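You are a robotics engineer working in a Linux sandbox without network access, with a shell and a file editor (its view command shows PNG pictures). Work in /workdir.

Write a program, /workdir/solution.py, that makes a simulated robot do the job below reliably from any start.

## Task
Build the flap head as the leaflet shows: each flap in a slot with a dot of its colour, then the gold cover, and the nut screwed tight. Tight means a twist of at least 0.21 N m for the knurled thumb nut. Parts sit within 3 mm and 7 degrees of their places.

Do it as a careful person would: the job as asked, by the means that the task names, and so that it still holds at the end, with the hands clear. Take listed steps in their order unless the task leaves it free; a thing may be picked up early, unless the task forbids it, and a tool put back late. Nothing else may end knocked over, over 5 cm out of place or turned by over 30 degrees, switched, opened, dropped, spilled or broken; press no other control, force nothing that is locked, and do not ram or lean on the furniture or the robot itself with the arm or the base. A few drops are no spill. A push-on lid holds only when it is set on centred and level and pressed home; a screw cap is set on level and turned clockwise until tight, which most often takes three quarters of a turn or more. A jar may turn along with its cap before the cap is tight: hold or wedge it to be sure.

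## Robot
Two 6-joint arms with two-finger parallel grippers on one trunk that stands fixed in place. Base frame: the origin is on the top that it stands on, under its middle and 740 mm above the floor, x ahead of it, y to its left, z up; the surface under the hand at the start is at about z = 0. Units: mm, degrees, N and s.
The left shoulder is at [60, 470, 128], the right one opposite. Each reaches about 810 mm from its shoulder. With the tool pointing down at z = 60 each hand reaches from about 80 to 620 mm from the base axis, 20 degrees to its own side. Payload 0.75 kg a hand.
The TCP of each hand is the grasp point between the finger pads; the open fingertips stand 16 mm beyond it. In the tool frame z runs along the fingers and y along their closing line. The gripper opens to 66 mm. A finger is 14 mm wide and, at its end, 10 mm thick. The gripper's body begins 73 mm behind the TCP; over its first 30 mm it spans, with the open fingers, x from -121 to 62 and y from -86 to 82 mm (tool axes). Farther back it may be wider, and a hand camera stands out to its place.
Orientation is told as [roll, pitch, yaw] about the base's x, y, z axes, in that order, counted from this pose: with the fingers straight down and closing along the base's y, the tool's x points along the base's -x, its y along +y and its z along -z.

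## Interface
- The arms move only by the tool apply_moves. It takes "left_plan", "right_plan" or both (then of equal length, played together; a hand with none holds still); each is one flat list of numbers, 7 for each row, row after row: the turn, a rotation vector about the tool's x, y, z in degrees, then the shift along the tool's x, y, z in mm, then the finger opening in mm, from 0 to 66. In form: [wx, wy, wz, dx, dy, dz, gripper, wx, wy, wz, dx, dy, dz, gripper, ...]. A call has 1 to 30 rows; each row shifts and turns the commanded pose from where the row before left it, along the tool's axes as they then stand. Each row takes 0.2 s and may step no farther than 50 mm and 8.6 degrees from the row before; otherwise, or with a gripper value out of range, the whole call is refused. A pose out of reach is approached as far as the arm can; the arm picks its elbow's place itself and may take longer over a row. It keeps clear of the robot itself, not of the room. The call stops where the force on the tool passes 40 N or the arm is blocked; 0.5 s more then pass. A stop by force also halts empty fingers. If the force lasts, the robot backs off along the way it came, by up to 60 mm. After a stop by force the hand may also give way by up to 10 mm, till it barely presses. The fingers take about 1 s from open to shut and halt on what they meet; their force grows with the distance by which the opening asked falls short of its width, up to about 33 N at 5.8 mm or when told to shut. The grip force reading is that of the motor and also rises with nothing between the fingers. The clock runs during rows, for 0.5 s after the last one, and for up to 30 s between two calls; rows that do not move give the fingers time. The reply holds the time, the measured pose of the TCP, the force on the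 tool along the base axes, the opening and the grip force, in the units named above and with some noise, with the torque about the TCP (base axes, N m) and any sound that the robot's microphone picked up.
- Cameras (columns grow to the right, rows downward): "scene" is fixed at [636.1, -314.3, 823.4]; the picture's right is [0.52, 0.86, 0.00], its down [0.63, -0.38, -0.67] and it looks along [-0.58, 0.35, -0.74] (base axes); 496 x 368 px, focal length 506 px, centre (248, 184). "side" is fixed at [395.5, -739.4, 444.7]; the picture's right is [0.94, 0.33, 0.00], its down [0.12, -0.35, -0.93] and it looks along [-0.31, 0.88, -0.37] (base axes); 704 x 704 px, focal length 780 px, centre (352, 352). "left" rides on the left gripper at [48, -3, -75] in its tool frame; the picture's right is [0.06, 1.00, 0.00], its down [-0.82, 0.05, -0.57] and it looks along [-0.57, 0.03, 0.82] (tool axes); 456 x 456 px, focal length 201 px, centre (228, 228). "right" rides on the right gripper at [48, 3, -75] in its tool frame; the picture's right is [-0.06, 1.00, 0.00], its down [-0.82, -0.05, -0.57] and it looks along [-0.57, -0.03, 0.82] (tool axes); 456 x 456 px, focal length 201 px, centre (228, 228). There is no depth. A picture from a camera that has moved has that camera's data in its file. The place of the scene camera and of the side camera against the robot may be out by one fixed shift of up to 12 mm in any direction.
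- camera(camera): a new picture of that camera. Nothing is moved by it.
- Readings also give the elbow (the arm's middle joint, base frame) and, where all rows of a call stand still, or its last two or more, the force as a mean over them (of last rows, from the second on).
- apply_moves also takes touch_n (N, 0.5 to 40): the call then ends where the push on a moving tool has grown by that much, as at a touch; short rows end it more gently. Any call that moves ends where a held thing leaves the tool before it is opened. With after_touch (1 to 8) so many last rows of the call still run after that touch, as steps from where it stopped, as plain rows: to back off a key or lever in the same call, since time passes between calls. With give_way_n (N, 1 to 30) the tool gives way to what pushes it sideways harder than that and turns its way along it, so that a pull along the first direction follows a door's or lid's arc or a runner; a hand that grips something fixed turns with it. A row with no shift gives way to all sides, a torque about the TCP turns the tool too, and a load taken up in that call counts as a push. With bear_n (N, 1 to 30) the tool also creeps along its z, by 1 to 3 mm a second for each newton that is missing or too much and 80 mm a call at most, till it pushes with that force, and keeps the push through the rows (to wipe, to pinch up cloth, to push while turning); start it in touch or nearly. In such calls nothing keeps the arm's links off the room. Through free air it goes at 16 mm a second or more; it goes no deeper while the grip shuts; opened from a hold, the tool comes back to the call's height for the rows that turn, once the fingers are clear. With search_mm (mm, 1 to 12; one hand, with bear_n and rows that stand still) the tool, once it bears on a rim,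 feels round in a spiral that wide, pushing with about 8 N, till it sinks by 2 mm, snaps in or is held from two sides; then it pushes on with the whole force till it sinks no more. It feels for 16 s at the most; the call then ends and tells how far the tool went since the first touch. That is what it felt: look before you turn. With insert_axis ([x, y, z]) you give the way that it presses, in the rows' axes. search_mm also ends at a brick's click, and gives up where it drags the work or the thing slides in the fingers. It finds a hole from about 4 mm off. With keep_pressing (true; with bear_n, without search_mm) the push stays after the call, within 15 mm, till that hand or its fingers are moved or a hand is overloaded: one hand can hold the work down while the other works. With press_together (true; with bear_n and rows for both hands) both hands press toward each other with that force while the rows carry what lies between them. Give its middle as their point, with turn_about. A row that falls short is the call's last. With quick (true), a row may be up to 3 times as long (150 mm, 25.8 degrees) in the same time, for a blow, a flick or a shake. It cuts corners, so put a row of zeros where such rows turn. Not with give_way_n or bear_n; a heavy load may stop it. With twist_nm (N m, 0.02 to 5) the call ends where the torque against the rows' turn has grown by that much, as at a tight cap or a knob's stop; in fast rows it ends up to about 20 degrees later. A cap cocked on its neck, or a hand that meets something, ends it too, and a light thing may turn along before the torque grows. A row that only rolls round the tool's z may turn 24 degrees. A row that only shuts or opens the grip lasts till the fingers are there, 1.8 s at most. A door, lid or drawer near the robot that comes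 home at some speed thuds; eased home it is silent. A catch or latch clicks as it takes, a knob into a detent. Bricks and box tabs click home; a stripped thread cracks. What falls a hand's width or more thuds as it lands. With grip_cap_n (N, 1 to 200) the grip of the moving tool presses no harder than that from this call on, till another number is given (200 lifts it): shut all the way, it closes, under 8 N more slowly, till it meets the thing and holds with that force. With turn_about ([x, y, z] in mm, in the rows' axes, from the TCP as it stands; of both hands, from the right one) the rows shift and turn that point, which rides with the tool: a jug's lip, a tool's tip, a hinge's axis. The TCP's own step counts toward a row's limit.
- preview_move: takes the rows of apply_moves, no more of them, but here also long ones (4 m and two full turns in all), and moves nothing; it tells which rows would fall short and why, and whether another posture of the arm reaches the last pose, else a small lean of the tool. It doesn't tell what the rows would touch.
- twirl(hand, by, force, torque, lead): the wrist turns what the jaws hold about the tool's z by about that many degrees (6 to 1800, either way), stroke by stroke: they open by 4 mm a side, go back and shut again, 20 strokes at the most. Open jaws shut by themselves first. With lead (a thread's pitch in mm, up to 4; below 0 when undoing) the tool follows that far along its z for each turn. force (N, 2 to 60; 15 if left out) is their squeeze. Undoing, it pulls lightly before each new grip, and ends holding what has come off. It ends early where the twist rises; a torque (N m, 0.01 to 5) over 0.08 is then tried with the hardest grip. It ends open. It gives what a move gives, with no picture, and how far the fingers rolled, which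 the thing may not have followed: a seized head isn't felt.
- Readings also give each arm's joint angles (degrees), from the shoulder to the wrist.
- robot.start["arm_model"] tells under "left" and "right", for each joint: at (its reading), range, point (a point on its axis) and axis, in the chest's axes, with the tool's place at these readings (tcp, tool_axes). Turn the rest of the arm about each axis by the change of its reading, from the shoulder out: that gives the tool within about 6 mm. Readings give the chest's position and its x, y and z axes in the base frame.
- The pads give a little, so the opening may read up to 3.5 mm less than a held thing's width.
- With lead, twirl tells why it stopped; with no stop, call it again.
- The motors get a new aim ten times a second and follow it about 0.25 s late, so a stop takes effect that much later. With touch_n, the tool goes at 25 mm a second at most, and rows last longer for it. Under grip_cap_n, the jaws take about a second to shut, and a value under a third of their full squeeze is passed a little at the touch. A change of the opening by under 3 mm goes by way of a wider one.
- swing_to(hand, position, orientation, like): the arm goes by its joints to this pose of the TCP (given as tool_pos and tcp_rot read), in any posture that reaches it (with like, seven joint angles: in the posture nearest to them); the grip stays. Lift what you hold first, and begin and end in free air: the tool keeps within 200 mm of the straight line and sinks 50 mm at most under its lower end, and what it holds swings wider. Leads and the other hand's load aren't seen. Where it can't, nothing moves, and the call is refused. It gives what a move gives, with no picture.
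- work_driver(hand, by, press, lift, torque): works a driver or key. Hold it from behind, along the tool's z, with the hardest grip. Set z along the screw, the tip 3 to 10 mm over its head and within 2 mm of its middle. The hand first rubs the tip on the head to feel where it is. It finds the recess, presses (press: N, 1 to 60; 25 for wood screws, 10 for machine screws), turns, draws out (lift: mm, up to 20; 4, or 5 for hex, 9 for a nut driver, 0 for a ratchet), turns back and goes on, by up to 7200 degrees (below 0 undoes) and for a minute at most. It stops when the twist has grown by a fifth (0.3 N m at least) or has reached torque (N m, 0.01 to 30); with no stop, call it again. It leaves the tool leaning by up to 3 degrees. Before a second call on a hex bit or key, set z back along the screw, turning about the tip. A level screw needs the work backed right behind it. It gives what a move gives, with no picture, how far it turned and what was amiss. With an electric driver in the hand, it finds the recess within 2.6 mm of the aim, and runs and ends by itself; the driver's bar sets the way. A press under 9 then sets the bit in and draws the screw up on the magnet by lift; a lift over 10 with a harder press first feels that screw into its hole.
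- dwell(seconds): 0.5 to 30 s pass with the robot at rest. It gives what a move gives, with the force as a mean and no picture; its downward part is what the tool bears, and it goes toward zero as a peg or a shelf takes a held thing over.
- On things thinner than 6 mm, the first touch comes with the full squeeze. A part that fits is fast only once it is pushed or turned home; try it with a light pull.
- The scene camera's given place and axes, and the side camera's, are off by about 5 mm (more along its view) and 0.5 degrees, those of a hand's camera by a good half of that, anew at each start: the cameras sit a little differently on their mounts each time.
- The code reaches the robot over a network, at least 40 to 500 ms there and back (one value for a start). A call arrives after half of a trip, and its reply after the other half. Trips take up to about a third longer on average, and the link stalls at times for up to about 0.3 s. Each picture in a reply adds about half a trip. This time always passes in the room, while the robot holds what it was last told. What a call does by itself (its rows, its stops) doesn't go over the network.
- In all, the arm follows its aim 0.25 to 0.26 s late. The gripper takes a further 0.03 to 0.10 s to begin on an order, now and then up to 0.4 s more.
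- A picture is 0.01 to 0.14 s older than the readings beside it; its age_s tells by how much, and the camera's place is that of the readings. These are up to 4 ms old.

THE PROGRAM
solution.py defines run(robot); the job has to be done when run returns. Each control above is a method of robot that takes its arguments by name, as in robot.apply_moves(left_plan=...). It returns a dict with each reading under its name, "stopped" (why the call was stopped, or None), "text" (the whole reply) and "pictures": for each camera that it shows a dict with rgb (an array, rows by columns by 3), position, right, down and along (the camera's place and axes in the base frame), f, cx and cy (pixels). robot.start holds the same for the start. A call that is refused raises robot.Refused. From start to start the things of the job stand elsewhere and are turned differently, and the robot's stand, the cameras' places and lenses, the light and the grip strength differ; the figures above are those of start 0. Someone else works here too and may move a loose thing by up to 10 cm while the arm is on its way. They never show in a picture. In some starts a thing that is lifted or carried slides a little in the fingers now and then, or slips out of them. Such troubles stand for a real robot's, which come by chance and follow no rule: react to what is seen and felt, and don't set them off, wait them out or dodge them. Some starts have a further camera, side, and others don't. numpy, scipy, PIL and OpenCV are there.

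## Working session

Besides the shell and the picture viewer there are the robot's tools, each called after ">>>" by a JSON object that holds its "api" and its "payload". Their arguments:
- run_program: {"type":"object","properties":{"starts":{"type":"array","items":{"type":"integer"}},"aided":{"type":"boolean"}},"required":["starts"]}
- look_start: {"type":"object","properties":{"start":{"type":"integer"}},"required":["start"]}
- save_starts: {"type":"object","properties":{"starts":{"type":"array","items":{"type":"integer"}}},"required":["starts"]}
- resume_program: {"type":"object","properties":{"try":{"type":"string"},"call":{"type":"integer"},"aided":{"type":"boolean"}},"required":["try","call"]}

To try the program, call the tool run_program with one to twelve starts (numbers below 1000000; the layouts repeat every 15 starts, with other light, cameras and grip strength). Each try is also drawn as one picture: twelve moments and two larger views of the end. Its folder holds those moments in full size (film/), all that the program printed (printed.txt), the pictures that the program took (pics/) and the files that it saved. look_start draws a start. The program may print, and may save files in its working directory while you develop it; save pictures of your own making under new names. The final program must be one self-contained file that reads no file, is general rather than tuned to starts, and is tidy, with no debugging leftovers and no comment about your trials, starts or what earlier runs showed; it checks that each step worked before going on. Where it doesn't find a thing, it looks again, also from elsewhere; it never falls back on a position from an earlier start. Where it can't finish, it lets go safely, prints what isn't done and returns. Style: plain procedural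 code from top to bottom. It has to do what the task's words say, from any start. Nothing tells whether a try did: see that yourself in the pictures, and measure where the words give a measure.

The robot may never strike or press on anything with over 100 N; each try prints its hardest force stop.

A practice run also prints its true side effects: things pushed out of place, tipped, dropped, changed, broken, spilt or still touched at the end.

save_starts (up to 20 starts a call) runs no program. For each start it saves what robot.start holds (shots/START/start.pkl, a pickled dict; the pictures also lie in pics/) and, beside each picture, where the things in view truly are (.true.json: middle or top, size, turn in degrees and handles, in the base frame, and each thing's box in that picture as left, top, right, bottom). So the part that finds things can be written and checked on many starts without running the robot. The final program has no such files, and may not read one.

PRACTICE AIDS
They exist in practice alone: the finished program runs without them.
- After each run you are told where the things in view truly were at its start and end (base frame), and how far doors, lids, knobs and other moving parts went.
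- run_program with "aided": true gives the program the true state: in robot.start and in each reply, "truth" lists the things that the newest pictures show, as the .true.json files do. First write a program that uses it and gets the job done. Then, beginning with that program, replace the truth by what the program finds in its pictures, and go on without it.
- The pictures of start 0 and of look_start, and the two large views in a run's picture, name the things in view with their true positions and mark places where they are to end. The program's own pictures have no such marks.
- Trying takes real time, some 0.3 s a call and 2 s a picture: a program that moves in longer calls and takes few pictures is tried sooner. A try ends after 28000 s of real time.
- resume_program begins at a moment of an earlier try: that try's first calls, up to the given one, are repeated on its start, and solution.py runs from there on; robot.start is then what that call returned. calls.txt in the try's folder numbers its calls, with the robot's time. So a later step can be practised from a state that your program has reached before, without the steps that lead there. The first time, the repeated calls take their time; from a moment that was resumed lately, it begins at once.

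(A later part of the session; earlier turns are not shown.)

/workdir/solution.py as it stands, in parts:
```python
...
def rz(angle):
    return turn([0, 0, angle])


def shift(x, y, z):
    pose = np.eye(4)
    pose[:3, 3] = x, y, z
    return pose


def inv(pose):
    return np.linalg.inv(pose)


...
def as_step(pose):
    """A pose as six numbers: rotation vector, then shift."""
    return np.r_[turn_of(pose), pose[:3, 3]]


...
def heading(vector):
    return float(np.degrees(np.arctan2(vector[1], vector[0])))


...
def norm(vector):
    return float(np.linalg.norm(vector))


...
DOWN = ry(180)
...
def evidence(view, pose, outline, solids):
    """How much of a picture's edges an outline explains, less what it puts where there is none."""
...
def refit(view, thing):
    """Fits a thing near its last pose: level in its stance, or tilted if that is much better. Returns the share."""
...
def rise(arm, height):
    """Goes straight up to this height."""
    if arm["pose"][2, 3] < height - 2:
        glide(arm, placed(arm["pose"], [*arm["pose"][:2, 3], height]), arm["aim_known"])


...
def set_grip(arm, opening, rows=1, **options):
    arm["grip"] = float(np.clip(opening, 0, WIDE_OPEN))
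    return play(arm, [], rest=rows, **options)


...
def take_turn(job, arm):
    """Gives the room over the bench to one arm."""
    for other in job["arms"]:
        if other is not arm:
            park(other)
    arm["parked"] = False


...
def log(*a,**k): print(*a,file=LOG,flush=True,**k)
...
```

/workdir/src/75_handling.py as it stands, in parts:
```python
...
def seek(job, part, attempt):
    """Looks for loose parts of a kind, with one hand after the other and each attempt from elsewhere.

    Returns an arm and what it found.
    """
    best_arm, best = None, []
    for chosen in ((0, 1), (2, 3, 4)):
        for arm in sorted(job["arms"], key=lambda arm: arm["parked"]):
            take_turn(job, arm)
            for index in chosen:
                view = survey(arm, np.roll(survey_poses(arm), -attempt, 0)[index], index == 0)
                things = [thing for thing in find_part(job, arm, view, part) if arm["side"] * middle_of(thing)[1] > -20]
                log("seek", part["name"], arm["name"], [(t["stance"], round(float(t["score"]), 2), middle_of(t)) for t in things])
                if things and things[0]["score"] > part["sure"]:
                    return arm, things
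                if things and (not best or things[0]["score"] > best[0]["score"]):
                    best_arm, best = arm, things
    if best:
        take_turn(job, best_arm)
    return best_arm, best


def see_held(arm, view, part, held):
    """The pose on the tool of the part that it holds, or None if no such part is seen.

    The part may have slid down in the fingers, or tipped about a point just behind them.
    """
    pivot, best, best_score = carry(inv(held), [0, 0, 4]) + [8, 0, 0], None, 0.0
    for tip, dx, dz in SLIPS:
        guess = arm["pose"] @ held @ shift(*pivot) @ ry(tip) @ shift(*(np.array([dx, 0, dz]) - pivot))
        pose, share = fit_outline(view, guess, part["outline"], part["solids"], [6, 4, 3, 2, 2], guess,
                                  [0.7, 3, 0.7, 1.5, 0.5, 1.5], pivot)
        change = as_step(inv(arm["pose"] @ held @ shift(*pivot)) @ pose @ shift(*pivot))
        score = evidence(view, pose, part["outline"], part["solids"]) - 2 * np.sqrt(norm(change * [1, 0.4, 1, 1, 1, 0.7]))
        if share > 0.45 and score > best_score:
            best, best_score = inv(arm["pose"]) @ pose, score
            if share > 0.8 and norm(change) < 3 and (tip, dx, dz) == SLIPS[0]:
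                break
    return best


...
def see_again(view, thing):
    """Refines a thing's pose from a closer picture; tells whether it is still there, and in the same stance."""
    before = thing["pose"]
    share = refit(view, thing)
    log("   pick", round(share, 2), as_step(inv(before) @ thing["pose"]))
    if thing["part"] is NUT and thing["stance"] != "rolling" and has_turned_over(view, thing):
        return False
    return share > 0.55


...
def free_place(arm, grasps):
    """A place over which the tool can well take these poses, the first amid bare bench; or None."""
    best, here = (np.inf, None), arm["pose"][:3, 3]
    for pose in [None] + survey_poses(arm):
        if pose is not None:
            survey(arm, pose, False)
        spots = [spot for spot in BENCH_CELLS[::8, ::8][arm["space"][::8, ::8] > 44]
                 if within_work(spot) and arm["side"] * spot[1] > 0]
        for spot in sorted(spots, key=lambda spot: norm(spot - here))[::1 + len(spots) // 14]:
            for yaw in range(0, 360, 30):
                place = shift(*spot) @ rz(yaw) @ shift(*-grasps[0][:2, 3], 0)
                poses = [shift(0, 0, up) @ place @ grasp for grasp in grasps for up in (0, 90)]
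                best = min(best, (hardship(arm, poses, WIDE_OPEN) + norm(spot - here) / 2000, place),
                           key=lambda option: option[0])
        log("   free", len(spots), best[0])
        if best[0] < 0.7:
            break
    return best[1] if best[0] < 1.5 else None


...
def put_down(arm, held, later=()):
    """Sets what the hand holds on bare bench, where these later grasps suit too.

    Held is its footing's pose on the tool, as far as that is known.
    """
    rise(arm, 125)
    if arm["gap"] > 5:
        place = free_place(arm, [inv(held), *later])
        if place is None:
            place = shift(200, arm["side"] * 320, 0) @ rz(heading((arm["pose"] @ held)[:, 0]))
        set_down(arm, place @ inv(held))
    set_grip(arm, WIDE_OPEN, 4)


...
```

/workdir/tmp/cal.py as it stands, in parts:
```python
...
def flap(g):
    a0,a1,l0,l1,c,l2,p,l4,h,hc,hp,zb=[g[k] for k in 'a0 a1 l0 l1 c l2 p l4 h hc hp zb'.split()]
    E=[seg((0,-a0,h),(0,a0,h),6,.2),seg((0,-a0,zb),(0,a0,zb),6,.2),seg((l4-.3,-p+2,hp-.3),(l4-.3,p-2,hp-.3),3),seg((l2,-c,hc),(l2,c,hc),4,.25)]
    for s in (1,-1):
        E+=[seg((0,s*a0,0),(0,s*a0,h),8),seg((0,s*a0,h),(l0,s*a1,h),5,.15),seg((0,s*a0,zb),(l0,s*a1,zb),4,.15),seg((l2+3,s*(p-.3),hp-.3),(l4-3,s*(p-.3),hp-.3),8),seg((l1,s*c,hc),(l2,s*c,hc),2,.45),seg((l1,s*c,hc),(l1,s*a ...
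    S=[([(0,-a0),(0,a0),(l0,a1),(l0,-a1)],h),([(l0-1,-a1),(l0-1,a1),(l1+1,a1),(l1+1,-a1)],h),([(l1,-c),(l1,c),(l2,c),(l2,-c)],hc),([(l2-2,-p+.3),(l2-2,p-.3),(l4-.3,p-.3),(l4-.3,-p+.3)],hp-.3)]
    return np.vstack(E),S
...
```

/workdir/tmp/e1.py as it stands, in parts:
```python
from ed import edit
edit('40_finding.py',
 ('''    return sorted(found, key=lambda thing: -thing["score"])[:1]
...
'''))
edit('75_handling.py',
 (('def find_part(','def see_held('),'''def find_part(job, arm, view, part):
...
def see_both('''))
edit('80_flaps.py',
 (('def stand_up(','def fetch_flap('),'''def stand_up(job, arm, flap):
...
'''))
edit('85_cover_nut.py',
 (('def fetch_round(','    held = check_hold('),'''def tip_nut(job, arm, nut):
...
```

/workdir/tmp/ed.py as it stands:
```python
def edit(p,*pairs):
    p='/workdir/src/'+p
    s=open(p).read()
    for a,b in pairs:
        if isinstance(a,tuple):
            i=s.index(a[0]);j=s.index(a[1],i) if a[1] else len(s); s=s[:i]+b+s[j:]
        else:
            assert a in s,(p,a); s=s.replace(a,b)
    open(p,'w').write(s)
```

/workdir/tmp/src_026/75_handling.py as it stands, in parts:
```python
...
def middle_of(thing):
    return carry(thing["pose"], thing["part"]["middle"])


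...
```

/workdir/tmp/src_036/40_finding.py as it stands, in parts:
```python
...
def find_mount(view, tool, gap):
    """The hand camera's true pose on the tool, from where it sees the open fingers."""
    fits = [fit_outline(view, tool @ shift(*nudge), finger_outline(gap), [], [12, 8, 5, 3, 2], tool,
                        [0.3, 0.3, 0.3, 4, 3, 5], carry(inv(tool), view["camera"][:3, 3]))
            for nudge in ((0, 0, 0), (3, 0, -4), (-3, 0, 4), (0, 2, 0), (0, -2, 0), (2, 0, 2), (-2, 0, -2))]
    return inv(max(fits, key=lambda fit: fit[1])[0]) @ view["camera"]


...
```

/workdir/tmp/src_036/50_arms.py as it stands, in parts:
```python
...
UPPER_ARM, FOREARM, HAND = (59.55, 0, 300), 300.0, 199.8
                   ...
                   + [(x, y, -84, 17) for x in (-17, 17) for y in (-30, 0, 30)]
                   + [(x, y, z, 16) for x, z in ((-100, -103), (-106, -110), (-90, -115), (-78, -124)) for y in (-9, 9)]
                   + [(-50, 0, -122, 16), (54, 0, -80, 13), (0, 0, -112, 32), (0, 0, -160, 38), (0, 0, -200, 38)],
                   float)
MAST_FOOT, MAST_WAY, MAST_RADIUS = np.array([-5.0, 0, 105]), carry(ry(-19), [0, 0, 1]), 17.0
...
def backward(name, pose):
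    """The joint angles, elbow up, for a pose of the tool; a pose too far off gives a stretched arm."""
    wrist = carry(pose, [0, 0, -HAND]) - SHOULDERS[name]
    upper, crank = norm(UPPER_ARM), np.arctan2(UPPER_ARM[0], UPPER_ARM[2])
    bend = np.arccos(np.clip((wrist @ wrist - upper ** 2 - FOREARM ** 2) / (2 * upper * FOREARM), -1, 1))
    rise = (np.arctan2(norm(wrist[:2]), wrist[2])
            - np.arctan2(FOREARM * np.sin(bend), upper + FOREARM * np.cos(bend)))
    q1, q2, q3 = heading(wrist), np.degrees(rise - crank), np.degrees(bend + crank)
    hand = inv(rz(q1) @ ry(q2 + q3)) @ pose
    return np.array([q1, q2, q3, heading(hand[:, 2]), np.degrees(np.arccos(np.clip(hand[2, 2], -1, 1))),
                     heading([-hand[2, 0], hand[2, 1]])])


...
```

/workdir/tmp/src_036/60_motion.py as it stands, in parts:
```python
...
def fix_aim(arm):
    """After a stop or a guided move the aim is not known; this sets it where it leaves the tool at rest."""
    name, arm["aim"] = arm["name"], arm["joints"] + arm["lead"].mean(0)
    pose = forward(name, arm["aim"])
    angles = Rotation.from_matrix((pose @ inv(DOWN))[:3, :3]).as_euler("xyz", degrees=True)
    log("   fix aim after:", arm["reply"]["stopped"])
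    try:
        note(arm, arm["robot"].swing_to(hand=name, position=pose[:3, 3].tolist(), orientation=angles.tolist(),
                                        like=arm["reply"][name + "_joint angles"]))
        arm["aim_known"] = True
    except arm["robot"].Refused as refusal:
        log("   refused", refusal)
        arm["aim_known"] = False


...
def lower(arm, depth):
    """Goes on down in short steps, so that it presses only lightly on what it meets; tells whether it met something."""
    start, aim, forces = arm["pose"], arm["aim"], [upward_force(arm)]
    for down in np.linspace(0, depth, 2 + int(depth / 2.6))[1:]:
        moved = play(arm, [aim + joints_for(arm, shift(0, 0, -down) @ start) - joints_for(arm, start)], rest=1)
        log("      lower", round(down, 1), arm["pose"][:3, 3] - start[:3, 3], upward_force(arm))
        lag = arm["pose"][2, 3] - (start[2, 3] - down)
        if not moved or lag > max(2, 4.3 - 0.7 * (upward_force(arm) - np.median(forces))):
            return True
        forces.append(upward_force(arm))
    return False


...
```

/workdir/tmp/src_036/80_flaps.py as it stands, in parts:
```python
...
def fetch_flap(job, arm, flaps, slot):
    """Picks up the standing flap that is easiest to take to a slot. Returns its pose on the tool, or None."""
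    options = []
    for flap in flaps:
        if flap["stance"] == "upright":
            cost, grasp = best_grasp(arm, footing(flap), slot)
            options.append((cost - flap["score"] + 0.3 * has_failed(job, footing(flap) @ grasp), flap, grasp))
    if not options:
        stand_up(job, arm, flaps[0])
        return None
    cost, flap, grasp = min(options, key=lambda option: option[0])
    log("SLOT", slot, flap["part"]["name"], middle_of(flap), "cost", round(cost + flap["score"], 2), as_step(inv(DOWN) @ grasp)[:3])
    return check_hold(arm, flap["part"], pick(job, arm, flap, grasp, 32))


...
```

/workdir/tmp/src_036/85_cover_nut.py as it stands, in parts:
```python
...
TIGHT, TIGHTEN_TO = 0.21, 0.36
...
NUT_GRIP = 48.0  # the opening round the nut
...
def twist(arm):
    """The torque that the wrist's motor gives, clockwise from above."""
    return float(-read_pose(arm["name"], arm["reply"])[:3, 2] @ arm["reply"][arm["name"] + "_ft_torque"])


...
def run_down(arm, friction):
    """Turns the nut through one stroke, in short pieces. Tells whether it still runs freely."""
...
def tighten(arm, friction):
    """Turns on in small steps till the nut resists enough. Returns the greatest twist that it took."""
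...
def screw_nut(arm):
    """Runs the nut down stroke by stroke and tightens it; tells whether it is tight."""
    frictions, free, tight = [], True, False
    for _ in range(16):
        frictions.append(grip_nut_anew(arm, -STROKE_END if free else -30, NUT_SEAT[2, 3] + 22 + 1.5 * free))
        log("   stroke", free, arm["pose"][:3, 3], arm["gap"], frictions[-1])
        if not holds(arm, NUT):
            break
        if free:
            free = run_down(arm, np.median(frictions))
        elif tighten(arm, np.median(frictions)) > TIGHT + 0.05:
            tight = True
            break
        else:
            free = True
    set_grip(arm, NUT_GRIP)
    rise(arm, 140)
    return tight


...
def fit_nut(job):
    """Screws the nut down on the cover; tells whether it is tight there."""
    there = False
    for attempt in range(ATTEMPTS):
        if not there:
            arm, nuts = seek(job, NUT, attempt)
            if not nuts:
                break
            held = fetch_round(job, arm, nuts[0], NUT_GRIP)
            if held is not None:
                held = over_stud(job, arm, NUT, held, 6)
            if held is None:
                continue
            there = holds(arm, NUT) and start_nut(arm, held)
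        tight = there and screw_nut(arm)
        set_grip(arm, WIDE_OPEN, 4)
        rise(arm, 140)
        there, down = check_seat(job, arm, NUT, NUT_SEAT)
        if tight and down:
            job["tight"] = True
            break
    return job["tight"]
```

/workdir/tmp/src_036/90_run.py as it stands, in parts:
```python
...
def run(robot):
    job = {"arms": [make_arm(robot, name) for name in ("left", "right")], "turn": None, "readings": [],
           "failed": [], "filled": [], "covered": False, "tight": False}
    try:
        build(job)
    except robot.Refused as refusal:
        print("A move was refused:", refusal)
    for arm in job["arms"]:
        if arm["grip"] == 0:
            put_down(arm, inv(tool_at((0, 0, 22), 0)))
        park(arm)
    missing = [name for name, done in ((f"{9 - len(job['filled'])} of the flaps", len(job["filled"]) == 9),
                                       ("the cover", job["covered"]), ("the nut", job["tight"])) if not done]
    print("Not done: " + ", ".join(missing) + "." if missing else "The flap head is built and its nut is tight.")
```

```bash
cd /workdir; grep -n "seek nut" runs/037_start81/log.txt | head -1; sed -n '/FETCH cover/,$p' runs/037_start81/log.txt | grep -v -E "lower|hover|turned" | cut -c1-230
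```

```text
221:      [view 90 t=635]seek nut left [('upright', 0.94, array([  5.35, 245.11,  10.97]))]
FETCH cover [285.4  145.55   5.53]
      [view 83 t=597]   pick 0.84 [-0.34  0.92 -0.01 -0.53  3.53 -3.08]
      [view 84 t=599]   pick 0.87 [-0.28  0.5  -0.02 -0.27  0.45  0.15]
      [view 85 t=602]   pick 0.83 [-0.02  0.15 -0.02 -0.28  0.01 -0.06]
   gap 53.1 24.0 [-0.94  1.15  0.1   0.15  0.49 -0.16] 15.22747448030512
      [view 86 t=607]   held [-0.03 -0.54  0.07  0.27 -0.23  0.76] 53.1
      [view 87 t=611]   hub 0.99 [-0.4  -0.02 -0.    1.58  0.27 -0.93] [ 0.21 -0.15 -0.01 -0.04  0.11 -0.18]
      [view 88 t=616]   hub 0.97 [ 0.15 -0.    0.09 -1.01  0.32  0.44] [ 0.07  1.25 -0.02 -0.29  0.07  0.34]
   land [ 0.43  0.46 -7.65] [0.4, -0.6, 2.9] None
   home [-0.    0.43 -0.93] [-0.6, -0.9, 6.0] None
      [view 89 t=632]   sits 0.83 [0.04 0.08 0.21] True
      [view 90 t=635]seek nut left [('upright', 0.94, array([  5.35, 245.11,  10.97]))]
   low grasp [  0.03 300.     0.  ]
FETCH nut [  5.35 245.11  10.97]
      [view 91 t=656]   pick 0.89 [ 0.48  0.83  0.   -4.59 -3.34  0.89]
      [view 92 t=660]   pick 0.98 [ 0.22  0.1   0.   -0.23 -0.23 -0.66]
   face upright 58 34
      [view 93 t=665]   pick 0.87 [-0.62 -0.08  0.01 -0.14  0.33  0.24]
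   gap 31.4 24.0 [-0.15  0.43 -0.03  0.43  1.11 -0.55] 17.872828092986737
      [view 94 t=678]seek nut left [('rolling', 0.86, array([-39.96, 206.21,  14.17])), ('upright', 0.79, array([-44.79, 203.77,   8.47]))]
TURN rolling [-39.96 206.21  14.17] 0.8556168370357407
      [view 95 t=702]   pick 0.35 [ 0. -0.  0.  0.  0.  0.]
      [view 96 t=720]seek nut left []
      [view 97 t=739]seek nut left [('upright', 0.63, array([-43.34, 201.06,   9.7 ])), ('rolling', 0.54, array([-42.64, 202.28,  16.26]))]
      [view 98 t=755]seek nut right []
      [view 99 t=774]seek nut right []
      [view 100 t=787]seek nut right []
      [view 101 t=805]seek nut right []
      [view 102 t=819]seek nut right []
      [view 103 t=838]seek nut left []
      [view 104 t=854]seek nut left [('upright', 0.76, array([-42.42, 201.42,   7.53]))]
      [view 105 t=867]seek nut left [('rolling', 0.73, array([-40.35, 205.87,  14.35])), ('upright', 0.7, array([-45.51, 203.41,   8.38]))]
   low grasp [  0.23 345.   -15.  ]
FETCH nut [-42.42 201.42   7.53]
      [view 106 t=885]   pick 0.77 [ 0.01  0.31 -0.   -4.85 -4.24 -1.08]
   face upright 33 46
TURN inverted [-47.2  197.17   6.17] 0.11205618997000732
      [view 107 t=909]   pick 0.8 [-0.33 -0.26 -0.04 -2.82 -1.91  1.9 ]
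   face inverted 54 31
      [view 108 t=914]   pick 0.77 [ 0.   -0.13 -0.03 -0.15 -0.09  0.13]
      [view 109 t=918]   pick 0.69 [ 0.29 -0.15 -0.01 -0.03  0.06 -0.39]
   gap 30.7 23.7 [-0.13 -0.75 -0.14 -0.37 -0.45 -0.67] 16.30701039119407
   free 130 0.2374324071411834
PUT DOWN [ 96.   252.    24.16]
      [view 110 t=954]seek nut left [('rolling', 0.79, array([ 88.3 , 246.14,  15.13]))]
TURN rolling [ 88.3  246.14  15.13] 0.7286274430241029
      [view 111 t=970]   pick 0.8 [ 0.78 -0.12  0.02  0.47  0.24  2.18]
      [view 112 t=973]   pick 0.78 [-0.17 -0.04  0.   -0.16  0.25  0.61]
      [view 113 t=976]   pick 0.66 [-1.13 -0.22  0.   -0.48 -0.31  0.51]
   gap 31.3 24.2 [-0.05 -0.18 -0.05 -0.2  -0.39  0.91] 16.652395329551865
   free 69 0.0763936841997602
PUT DOWN [144.   228.    20.86]
      [view 114 t=1010]seek nut left [('upright', 0.87, array([149.54, 235.62,  12.66]))]
   low grasp [  0.01 315.     0.  ]
FETCH nut [149.54 235.62  12.66]
      [view 115 t=1032]   pick 0.82 [ 0.08 -0.   -0.   -1.03 -2.93 -1.35]
      [view 116 t=1036]   pick 0.96 [-0.08 -0.11 -0.   -0.07  0.12 -0.58]
   face upright 57 33
      [view 117 t=1042]   pick 0.89 [ 0.42  0.44  0.02 -0.62  0.15 -0.4 ]
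   gap 31.2 24.5 [ 0.36  0.26  0.    0.13  0.19 -0.22] 17.91730422769814
      [view 118 t=1048]   held [ 0.05 -0.5   0.02 -0.66 -0.04 -0.19] 31.2
      [view 119 t=1053]   hub 0.92 [-0.15  0.26 -0.11  0.99 -0.14  0.03] [ 0.16  1.69  0.   -0.51  0.    0.28]
      [view 120 t=1058]   hub 0.86 [-0.04 -0.05  0.07 -0.69  0.3  -0.41] [ 0.02 -0.14 -0.01  0.02  0.04  0.  ]
   land [-0.28 -0.04 -1.06] [0.6, -1.6, 7.7] None
      [view 121 t=1076]   hub 0.8 [ 0.08 -0.06 -0.01 -0.08 -0.07  0.13] [-0.03  0.93  0.   -0.22 -0.01  0.12]
   land [-0.23  0.38 -1.26] [-0.4, -2.4, 8.2] None
   rim [-0.23  0.38 -1.26] [-0.37  0.87 -0.25]
   land [-0.43 -0.01 -0.21] [-1.1, 0.8, 7.8] None
      [view 122 t=1085]   hub 0.86 [-0.12  0.07  0.    0.05  0.31 -0.17] [ 0.11  2.78 -0.01 -0.21  0.02 -0.75]
   land [-0.35  0.12 -0.97] [-1.7, 2.8, 7.5] None
   rim [-0.35  0.12 -0.97] [-0.46  0.51 -0.19]
   land [-0.11 -0.91  0.32] [-1.2, 0.2, 7.5] None
      [view 123 t=1094]   hub 0.81 [ 0.03 -0.11  0.03 -0.11 -0.16  0.08] [ 0.1   3.51 -0.01 -0.07  0.05 -1.02]
   land [-0.03 -0.64 -0.89] [-0.2, 0.0, 9.5] None
   rim [-0.03 -0.64 -0.89] [-0.14 -0.25 -0.18]
   land [-1.06  0.74 -4.93] [-0.8, 0.0, 10.3] None
   started [-1.06  0.65 -5.05]
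   OFF CENTRE
   stroke True [154.25  74.05 108.16] 29.6 0.10351558886314516
   stroke True [153.88  73.52 108.87] 31.0 0.06506696840712275
   stroke True [153.86  73.83 109.23] 30.5 0.12344630038990145
   stroke True [154.19  74.8  106.05] 31.2 0.08281878010507587
   stroke True [153.5   71.9  109.59] 30.5 0.06670132143209348
   stroke True [154.16  74.75 108.77] 31.1 0.09328224568082441
   stroke True [153.65  73.25 109.29] 30.9 0.1375082115047159
   stroke True [153.81  74.37 107.82] 31.2 0.09668296853006408
   fix aim after: stopped in row 7 (left hand): the torque grew by the amount asked; the commanded pose is now the measured one
   stroke False [158.99  69.39 104.32] 30.9 0.06396640752872189
   fix aim after: stopped in row 2 (left hand): the held thing left the tool; the commanded pose is now the measured one
   tight -5.210528576925628 0.3581642885878822 0.09328224568082441
      [view 124 t=1466]   sits 0.78 [-0.71  0.3  -0.8 ] True
```

```bash
cd /workdir; sed -n '/FETCH nut/,$p' runs/037_start77/log.txt | grep -v -E "hover" | cut -c1-200
```

```text
FETCH nut [144.01 212.18  13.64]
      [view 92 t=839]   pick 0.96 [-0.05 -0.26 -0.   -1.6   1.4  -0.91]
   face upright 56 37
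      [view 93 t=845]   pick 0.98 [-0.15 -0.19 -0.   -0.07  0.08 -0.5 ]
   face upright 59 37
      [view 94 t=850]   pick 0.95 [ 0.4   0.14 -0.    0.28  0.08 -0.23]
   face upright 56 36
   gap 30.9 32.9 [-0.   -0.32  0.33  0.2   0.81  0.41] 18.459635813160503
      [view 95 t=858]   held [ 0.04  1.72  0.03 -0.34 -0.09  0.99] 30.9
      [view 96 t=864]   hub 0.92 [-0.12  0.07 -0.03  0.95  0.08 -0.33] [ 0.04 -0.33  0.    0.27  0.01 -0.41]
      [view 97 t=869]   hub 0.95 [-0.04 -0.02  0.08 -1.19  0.3  -0.31] [ 0.15 -0.23  0.01  0.12  0.01 -0.13]
      lower 2.4 [-0.18 -0.31 -2.02] 3.1
      lower 4.8 [ 0.12 -0.25 -4.43] 2.6
      lower 7.2 [ 0.04 -0.44 -5.81] 2.9
      lower 9.6 [ 0.24 -0.55 -7.12] 7.9
   land [ 0.08 -0.08 -0.7 ] [0.8, -2.7, 7.9] None
      [view 98 t=886]   hub 0.93 [-0.09 -0.11  0.03  0.53  0.1   0.63] [ 0.19  1.48 -0.01 -0.45  0.07 -0.02]
   land [-0.44  0.42 -3.89] [0.9, -0.4, 2.1] None
   rim [-0.44  0.42 -3.89] [-0.76  1.71 -1.49]
      lower 2.5 [ 0.01  0.44 -1.5 ] 2.5
      lower 5.0 [ 0.22  0.54 -4.01] 6.4
      lower 7.5 [ 0.21  0.14 -4.09] 7.2
   land [ 0.55 -0.8   2.85] [0.1, -4.3, 7.2] None
      [view 99 t=904]   hub 0.92 [ 0.1  -0.08 -0.04  0.03 -0.05 -0.12] [ 0.14  1.58 -0.01  0.76  0.05 -1.89]
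   land [ 0.69 -1.81  1.2 ] [0.1, -3.0, 7.4] None
   rim [ 0.69 -1.81  1.2 ] [ 0.84 -2.38  0.24]
      lower 2.5 [-0.07 -0.39 -1.31] 2.2
      lower 5.0 [ 0.23 -0.34 -3.88] 3.0
      lower 7.5 [-0.34  0.22 -6.6 ] 2.8
      lower 9.9 [-0.73  0.1  -8.9 ] 2.8
      lower 12.4 [ -0.94   0.19 -10.22] 6.4
   land [-0.59  0.29 -5.78] [-0.4, -1.0, 6.4] None
      lower 2.5 [ 0.1   0.11 -0.1 ] 10.9
   started [-0.49  0.37 -5.88]
   stroke True [159.58  17.97 109.67] 30.4 0.027145493399552422
      turned -124 0.19 [159.25  17.85 109.55] 29.8
   stroke False [160.76  17.04 108.91] 31.1 0.054389556020061486
   tight 14.612573688132699 0.1671778688533683 0.040767524709806956
   stroke True [159.69  18.72 108.28] 29.8 0.04057295009549273
      turned -123 0.14 [160.11  18.76 108.29] 29.9
      turned -92 0.08 [160.21  18.36 108.31] 29.9
      turned -61 0.09 [160.21  17.96 108.13] 29.8
      turned -30 0.19 [159.92  17.66 108.04] 29.8
   stroke False [160.12  17.92 105.02] 29.7 0.08394792661613541
   tight 14.856772865846285 0.1642053932585249 0.047481253057777104
   stroke True [158.74  15.07 110.4 ] 30.9 0.09824688631516568
      turned -124 0.15 [157.32  15.65 110.09] 30.9
      turned -94 0.19 [156.23  17.01 109.95] 30.9
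   stroke False [159.75  18.22 106.44] 29.7 0.06912087785899274
   tight 14.785321022254294 0.14433210048708767 0.06175521693952711
   stroke True [159.07  16.54 110.05] 31.0 0.12849411305945554
      turned -124 0.13 [158.26  16.96 109.78] 31.0
      turned -93 0.16 [157.85  17.69 109.65] 31.0
      turned -62 0.13 [157.64  18.64 109.4 ] 30.6
      turned -32 0.19 [158.05  19.47 109.46] 30.6
      turned 0 0.14 [159.03  20.05 109.35] 30.6
      turned 30 0.17 [159.96  20.04 109.15] 30.6
      turned 62 0.11 [160.75  19.47 109.16] 30.6
      turned 92 0.13 [161.26  18.6  109.19] 30.6
      turned 124 0.11 [160.99  17.84 108.86] 30.6
      turned 154 0.13 [160.47  16.78 108.78] 30.6
   stroke True [159.61  18.73 106.56] 30.8 0.10687013242648587
      turned -123 0.17 [159.9   18.66 106.47] 30.8
      turned -92 0.15 [159.99  18.45 106.28] 30.8
      turned -61 0.12 [160.18  18.24 106.28] 30.8
      turned -30 0.18 [160.1   18.01 106.07] 30.8
      turned 1 0.16 [159.87  17.82 105.98] 30.8
      turned 32 0.16 [159.48  17.99 105.78] 30.7
      turned 63 0.12 [159.29  18.1  105.57] 30.7
      turned 94 0.09 [159.08  18.33 105.48] 30.7
      turned 125 0.15 [159.17  18.26 105.56] 30.7
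      turned 155 0.11 [159.28  18.44 105.37] 30.7
   stroke True [159.18  17.25 108.91] 30.4 0.11363540742871464
      turned -124 0.16 [158.76  17.35 108.79] 30.2
      turned -93 0.18 [158.45  17.86 108.72] 30.2
      turned -62 0.12 [158.29  18.64 108.6 ] 30.2
      turned -31 0.16 [158.97  18.74 108.6 ] 30.0
      turned 0 0.15 [159.29  18.87 108.5 ] 30.0
      turned 31 0.16 [159.59  19.02 108.49] 30.0
      turned 62 0.13 [159.89  18.94 108.4 ] 30.0
      turned 93 0.11 [160.09  18.62 108.3 ] 30.0
      turned 123 0.15 [160.06  17.98 108.02] 29.9
      turned 155 0.13 [159.86  17.67 107.93] 29.9
   stroke True [159.89  19.03 108.27] 31.0 0.11096843858103844
      turned -123 0.17 [160.27  18.89 108.14] 31.0
      turned -92 0.13 [160.38  18.45 108.04] 31.0
      turned -62 0.15 [160.39  18.04 107.84] 31.0
      turned -30 0.12 [160.27  17.58 107.76] 31.0
      turned 1 0.13 [159.85  17.36 107.68] 31.0
      turned 32 0.16 [159.28  17.62 107.65] 31.0
      turned 63 0.16 [158.94  17.85 107.52] 31.0
      turned 94 0.17 [158.76  18.12 107.31] 31.0
      turned 125 0.17 [158.74  18.46 107.1 ] 31.0
      turned 155 0.14 [158.95  18.74 106.98] 31.0
   stroke True [159.55  17.56 108.17] 30.1 0.09834267867492029
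      turned -123 0.06 [158.94  17.36 108.08] 29.8
      turned -92 0.13 [158.65  17.74 107.87] 29.8
      turned -61 0.19 [158.46  18.43 107.66] 29.7
      turned -30 0.15 [158.78  18.94 107.55] 29.7
      turned 1 0.15 [159.18  19.14 107.24] 29.7
      turned 32 0.13 [159.78  19.2  107.25] 29.7
      turned 63 0.16 [160.2   18.93 107.05] 29.7
      turned 94 0.17 [160.49  18.24 106.87] 29.7
      turned 125 0.15 [160.48  17.78 106.68] 29.7
      turned 155 0.13 [160.19  17.45 106.48] 29.7
   stroke True [159.36  17.87 110.23] 31.1 0.09956246846780091
      turned -124 0.14 [159.17  17.96 110.11] 31.1
      turned -93 0.13 [158.98  18.16 109.92] 31.1
      turned -62 0.14 [158.96  18.38 109.85] 31.1
      turned -31 0.15 [159.17  18.75 109.63] 31.1
      turned 0 0.12 [159.46  18.86 109.51] 31.1
      turned 31 0.12 [159.67  18.85 109.43] 31.1
      turned 62 0.12 [159.57  18.77 109.33] 31.1
      turned 93 0.15 [159.77  18.53 109.23] 31.1
      turned 123 0.29 [159.79  18.33 109.13] 31.1
   stroke False [156.76  21.32 107.48] 29.9 0.09626481258067492
   tight -23.887966840734176 0.3626081193813705 0.09824688631516568
      [view 100 t=1418]   sits 0.94 [-0.55  0.36 -0.34] True
```

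```bash
cd /workdir/tmp; cp -r ../src src_037; python - <<'E'
from ed import edit
edit('60_motion.py',
('''    except arm["robot"].Refused as refusal:
        log("   refused", refusal)
''','''    except arm["robot"].Refused:
        log("   refused")
'''),
('''    """Goes on down in short steps, so that it presses only lightly on what it meets; tells whether it met something."""''',
 '''    """Goes on down in short steps, so that it presses only lightly on what it meets; tells whether it met a thing."""'''))
edit('50_arms.py',
('''                   + [(x, y, z, 16) for x, z in ((-100, -103), (-106, -110), (-90, -115), (-78, -124)) for y in (-9, 9)]
''','''                   + [(x, y, z, 16) for x, z in ((-100, -103), (-106, -110), (-90, -115), (-78, -124))
                      for y in (-9, 9)]
'''))
edit('75_handling.py',
('''    before = thing["pose"]
    share = refit(view, thing)
    log("   pick", round(share, 2), as_step(inv(before) @ thing["pose"]))
''','''    share = refit(view, thing)
    log("   pick", round(share, 2))
'''),
('''        score = evidence(view, pose, part["outline"], part["solids"]) - 2 * np.sqrt(norm(change * [1, 0.4, 1, 1, 1, 0.7]))
''','''        oddness = np.sqrt(norm(change * [1, 0.4, 1, 1, 1, 0.7]))
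        score = evidence(view, pose, part["outline"], part["solids"]) - 2 * oddness
'''),
('''    """A place over which the tool can well take these poses, the first amid bare bench; or None."""
    best, here = (np.inf, None), arm["pose"][:3, 3]
''','''    """The place over which the tool can best take these poses, the first amid bare bench; None if none is seen."""
    best, here = (np.inf, None), arm["pose"][:3, 3]
'''),
('''    return best[1] if best[0] < 1.5 else None
''','''    return best[1]
'''),
('''            place = shift(200, arm["side"] * 320, 0) @ rz(heading((arm["pose"] @ held)[:, 0]))
''','''            place = shift(*arm["pose"][:2, 3], 0) @ rz(heading((arm["pose"] @ held)[:, 0]))
'''))
edit('80_flaps.py',
('''    cost, flap, grasp = min(options, key=lambda option: option[0])
    log("SLOT", slot, flap["part"]["name"], middle_of(flap), "cost", round(cost + flap["score"], 2), as_step(inv(DOWN) @ grasp)[:3])
''','''    _, flap, grasp = min(options, key=lambda option: option[0])
    log("SLOT", slot, flap["part"]["name"], middle_of(flap), "cost", round(_ + flap["score"], 2), as_step(inv(DOWN) @ grasp)[:3])
'''))
E
cat > final.sh <<'E'
#!/bin/bash
cd /workdir && cat src/[0-9]*.py | grep -v -E '^\s*log\(' > solution.py && python tmp/lint.py solution.py
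E
chmod +x final.sh
cat > lint.py <<'E'
import ast,sys,re,builtins
src=open(sys.argv[1]).read(); tree=ast.parse(src)
print(len(src.splitlines()),'lines')
for i,l in enumerate(src.splitlines(),1):
    if len(l)>120: print('long',i,len(l))
    if l!=l.rstrip(): print('trailing',i)
loads={n.id for n in ast.walk(tree) if isinstance(n,ast.Name) and isinstance(n.ctx,ast.Load)}
top=set()
for n in tree.body:
    if isinstance(n,ast.FunctionDef):
        if n.name in top: print('dup',n.name)
        top.add(n.name)
    elif isinstance(n,(ast.Import,ast.ImportFrom)): top|={a.asname or a.name for a in n.names}
    elif isinstance(n,ast.Assign):
        for t in n.targets: top|={m.id for m in ast.walk(t) if isinstance(m,ast.Name)}
print('unused top',top-loads-{'run'})
for f in tree.body:
    if isinstance(f,ast.FunctionDef):
        st={n.id for n in ast.walk(f) if isinstance(n,ast.Name) and isinstance(n.ctx,ast.Store)}|{a.arg for n in ast.walk(f) if isinstance(n,ast.arguments) for a in n.args+([n.kwarg] if n.kwarg else [])+([n.vararg] if n.vararg else [])}|{n.name for n in ast.walk(f) if isinstance(n,(ast.FunctionDef,ast.ExceptHandler)) and n is not f and n.name}
        ld={n.id for n in ast.walk(f) if isinstance(n,ast.Name) and isinstance(n.ctx,ast.Load)}
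        if st-ld-{'_'}: print('unused local',f.name,st-ld-{'_'})
        und=ld-st-top-set(dir(builtins))
        if und: print('undefined',f.name,und)
        if st&top: print('shadows',f.name,st&top)
keys={}
for m in re.finditer(r'"([a-z_]+)"',src): keys[m.group(1)]=keys.get(m.group(1),0)+1
print('keys once',[k for k,v in keys.items() if v==1])
E
./final.sh; grep -n '"name"\]' ../solution.py | grep -v 'arm\[' 
```

```text
1884 lines
unused top set()
shadows find_edges {'offset'}
shadows match_edges {'offset'}
shadows evidence {'offset'}
shadows fit_outline {'offset'}
shadows find_mount {'nudge'}
shadows backward {'rise'}
keys once ['red', 'green', 'blue', 'cover', 'nut', 'down', 'along', 'position', 'cx', 'cy', 'ij', 'inverted', '_tcp_rot', '_tool_pos', '_finger_gap', 'stopped', 'xyz', '_ft_force', '_ft_torque']
```

```bash
cd /workdir/tmp; python - <<'E'
import re,glob
from ed import edit
for p in ('75_handling.py','80_flaps.py','85_cover_nut.py'):
    s=open('/workdir/src/'+p).read()
    s=re.sub(r'\boffset\(arm','miss_of(arm',s)
    open('/workdir/src/'+p,'w').write(s)
edit('40_finding.py',('tool @ shift(*nudge)','tool @ shift(*aside)'),('for nudge in ((0, 0, 0)','for aside in ((0, 0, 0)'))
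edit('50_arms.py',('''    rise = (np.arctan2(norm(wrist[:2]), wrist[2])
            - np.arctan2(FOREARM * np.sin(bend), upper + FOREARM * np.cos(bend)))
''','''    lean = np.arctan2(norm(wrist[:2]), wrist[2]) - np.arctan2(FOREARM * np.sin(bend), upper + FOREARM * np.cos(bend))
'''),('np.degrees(rise - crank)','np.degrees(lean - crank)'))
edit('75_handling.py',('''    if best:
        take_turn(job, best_arm)
''','''    if best:
        take_turn(job, best_arm)
    else:
        print(f"No loose {part['name']} was found.")
'''))
E
./final.sh; cd ..; sed -n '/the cover and the nut/,$p' solution.py | head -60; grep -n -i -E "start [0-9]|trial|run [0-9]|debug|pickle|open\(" solution.py
```

```text
1885 lines
unused top set()
keys once ['red', 'green', 'blue', 'cover', 'nut', 'down', 'along', 'position', 'cx', 'cy', 'ij', 'inverted', '_tcp_rot', '_tool_pos', '_finger_gap', 'stopped', 'xyz', '_ft_force', '_ft_torque']
# ---------------------------------------------------------------- the cover and the nut

TIGHT, TIGHTEN_TO = 0.21, 0.36
PITCH, STROKE_END = 1.5, 155.0
NUT_GRIP = 48.0  # the opening round the nut


def sits_firmly(part, held):
    """Whether a round part lies level in the fingers, and deep enough in them to be carried."""
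    return held[2, 2] < -0.985 and carry(inv(held), FINGERTIP)[:, 2].min() < part["height"] - 5


def tip_nut(job, arm, nut):
    """Gives the nut a quarter turn: from upside down onto its rim, or from its rim onto its collar."""
    rolling = nut["stance"] == "rolling"
    held = pick_to_turn(job, arm, nut, [90] if rolling else range(0, 360, 30), NUT_GRIP)
    if held is not None:
        lean, height, then = (-22, 14, 0) if rolling else (-42, NUT["width"] / 2, 48)
        middle = placed(inv(tool_at((0, 0, 0), 0, lean)), carry(held, NUT["middle"]))
        put_down(arm, middle @ shift(0, 0, -height), [low_grasp(0, then)])


def fetch_round(job, arm, thing, opening):
    """Picks the cover or the nut up by its rim. Returns its pose on the tool, or None.

    If it rests the wrong way, has slid in the fingers or could only be taken at a slant, it is set down anew.
    """
    part, held = thing["part"], None
    if thing["stance"] == "upright":
        grasp = best_low_grasp(job, arm, thing, range(0, 360, 15), opening)
        held = pick(job, arm, thing, grasp, opening)
    if thing["stance"] != "upright":
        tip_nut(job, arm, thing)
    if held is None:
        return None
    held = check_hold(arm, part, held @ rz(heading(-inv(held)[:, 0])))
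    if held is None or sits_firmly(part, held):
        return held
    place = footing(thing) @ rz(heading(-grasp[:, 0]))
    if grasp[2, 2] < -0.99 and place[2, 3] < 4 and to_hub(arm, place[None, :3, 3])[0] > 60:
        set_down(arm, place @ inv(held))
    else:
        put_down(arm, held)
    return None


def over_stud(job, arm, part, held, depth):
    """Sets the held cover or nut on the stud's tip. If it will not go on, it is put down: then None.

    Returns its pose on the tool as if it were not turned on the hub.
    """
    yaw = easiest_yaw(arm, arm["hub"][:3, 3], (95, 160), WIDE_OPEN)[0]
    turned = rz(yaw - heading(arm["hub"][:, 0]))
    mouth = shift(0, 0, STUD_TOP) @ turned
    travel(arm, arm["hub"] @ mouth @ shift(part["width"] / 2 + 8, 0, 28) @ inv(held))
    held, entered = enter(job, arm, part, held, mouth, depth)
    if holds(arm, part) and not entered:
        put_down(arm, held)
        return None
    return held @ inv(turned)
```

```bash
cd /workdir/tmp; python - <<'E'
from ed import edit
edit('85_cover_nut.py',
('''TIGHT, TIGHTEN_TO = 0.21, 0.36
''','''ENOUGH_TWIST, TIGHTEN_TO = 0.26, 0.36  # N m beyond the wrist's friction, with a margin over the 0.21 that is asked
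'''),
('''    """Runs the nut down stroke by stroke and tightens it; tells whether it is tight."""
    frictions, free, tight = [], True, False
''','''    """Runs the nut down stroke by stroke and tightens it. Returns the twist that it took at last."""
    frictions, free, taken = [], True, 0.0
'''),
('''            free = run_down(arm, np.median(frictions))
        elif tighten(arm, np.median(frictions)) > TIGHT + 0.05:
            tight = True
            break
        else:
            free = True
    set_grip(arm, NUT_GRIP)
    rise(arm, 140)
    return tight
''','''            free = run_down(arm, np.median(frictions))
        else:
            free, taken = True, tighten(arm, np.median(frictions))
        if taken > ENOUGH_TWIST:
            break
    set_grip(arm, NUT_GRIP)
    rise(arm, 140)
    return taken
'''),
('''    """Screws the nut down on the cover; tells whether it is tight there."""''','''    """Screws the nut down on the cover and, once it is tight there, notes its twist."""'''),
('''        tight = there and screw_nut(arm)
''','''        taken = screw_nut(arm) if there else 0.0
'''),
('''        if tight and down:
            job["tight"] = True
            break
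    return job["tight"]
''','''        if taken > ENOUGH_TWIST and down:
            job["twist"] = taken
            break
'''))
edit('90_run.py',
('"tight": False}','"twist": 0.0}'),
(('    missing = [name',None),'''    steps = ((f"{9 - len(job['filled'])} of the flaps", len(job["filled"]) == 9), ("the cover", job["covered"]),
             ("the nut", job["twist"] > 0))
    missing = [name for name, done in steps if not done]
    if missing:
        print(f"Not done: {', '.join(missing)}.")
    else:
        print(f"The flap head is built; its nut took a twist of {job['twist']:.2f} N m.")
'''))
s=open('/workdir/src/10_geometry.py').read()
if not s.startswith('"""'):
    open('/workdir/src/10_geometry.py','w').write('''"""Builds the flap head: red, green and blue flaps into the slots of their dots, the gold cover, the nut.

All is found with the hand cameras, by fitting the parts' outlines to the pictures. Each arm is first calibrated on
the hub. A held part and the hub are then seen in one picture, so that the part can be steered into its place.
"""
'''+s)
E
./final.sh; tail -42 ../solution.py; cp ../solution.py final_a.py
```

```text
1892 lines
unused top set()
keys once ['red', 'green', 'blue', 'cover', 'nut', 'down', 'along', 'position', 'cx', 'cy', 'ij', 'inverted', '_tcp_rot', '_tool_pos', '_finger_gap', 'stopped', 'xyz', '_ft_force', '_ft_torque']
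        set_grip(arm, WIDE_OPEN, 4)
        rise(arm, 140)
        there, down = check_seat(job, arm, NUT, NUT_SEAT)
        if taken > ENOUGH_TWIST and down:
            job["twist"] = taken
            break


# ---------------------------------------------------------------- the job

def build(job):
    """Does the leaflet's steps in their order, and stops at one that does not work."""
    for arm in job["arms"]:
        if not find_bearings(job, arm):
            print("The hub was not found.")
            return
    for colour in NAMES:
        for slot in range(9):
            if job["colours"][slot] == colour and not fit_flap(job, slot):
                return
    if fit_cover(job):
        fit_nut(job)


def run(robot):
    job = {"arms": [make_arm(robot, name) for name in ("left", "right")], "turn": None, "readings": [],
           "failed": [], "filled": [], "covered": False, "twist": 0.0}
    try:
        build(job)
    except robot.Refused as refusal:
        print("A move was refused:", refusal)
    for arm in job["arms"]:
        if arm["grip"] == 0:
            put_down(arm, inv(tool_at((0, 0, 22), 0)))
        park(arm)
    steps = ((f"{9 - len(job['filled'])} of the flaps", len(job["filled"]) == 9), ("the cover", job["covered"]),
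             ("the nut", job["twist"] > 0))
    missing = [name for name, done in steps if not done]
    if missing:
        print(f"Not done: {', '.join(missing)}.")
    else:
        print(f"The flap head is built; its nut took a twist of {job['twist']:.2f} N m.")
```

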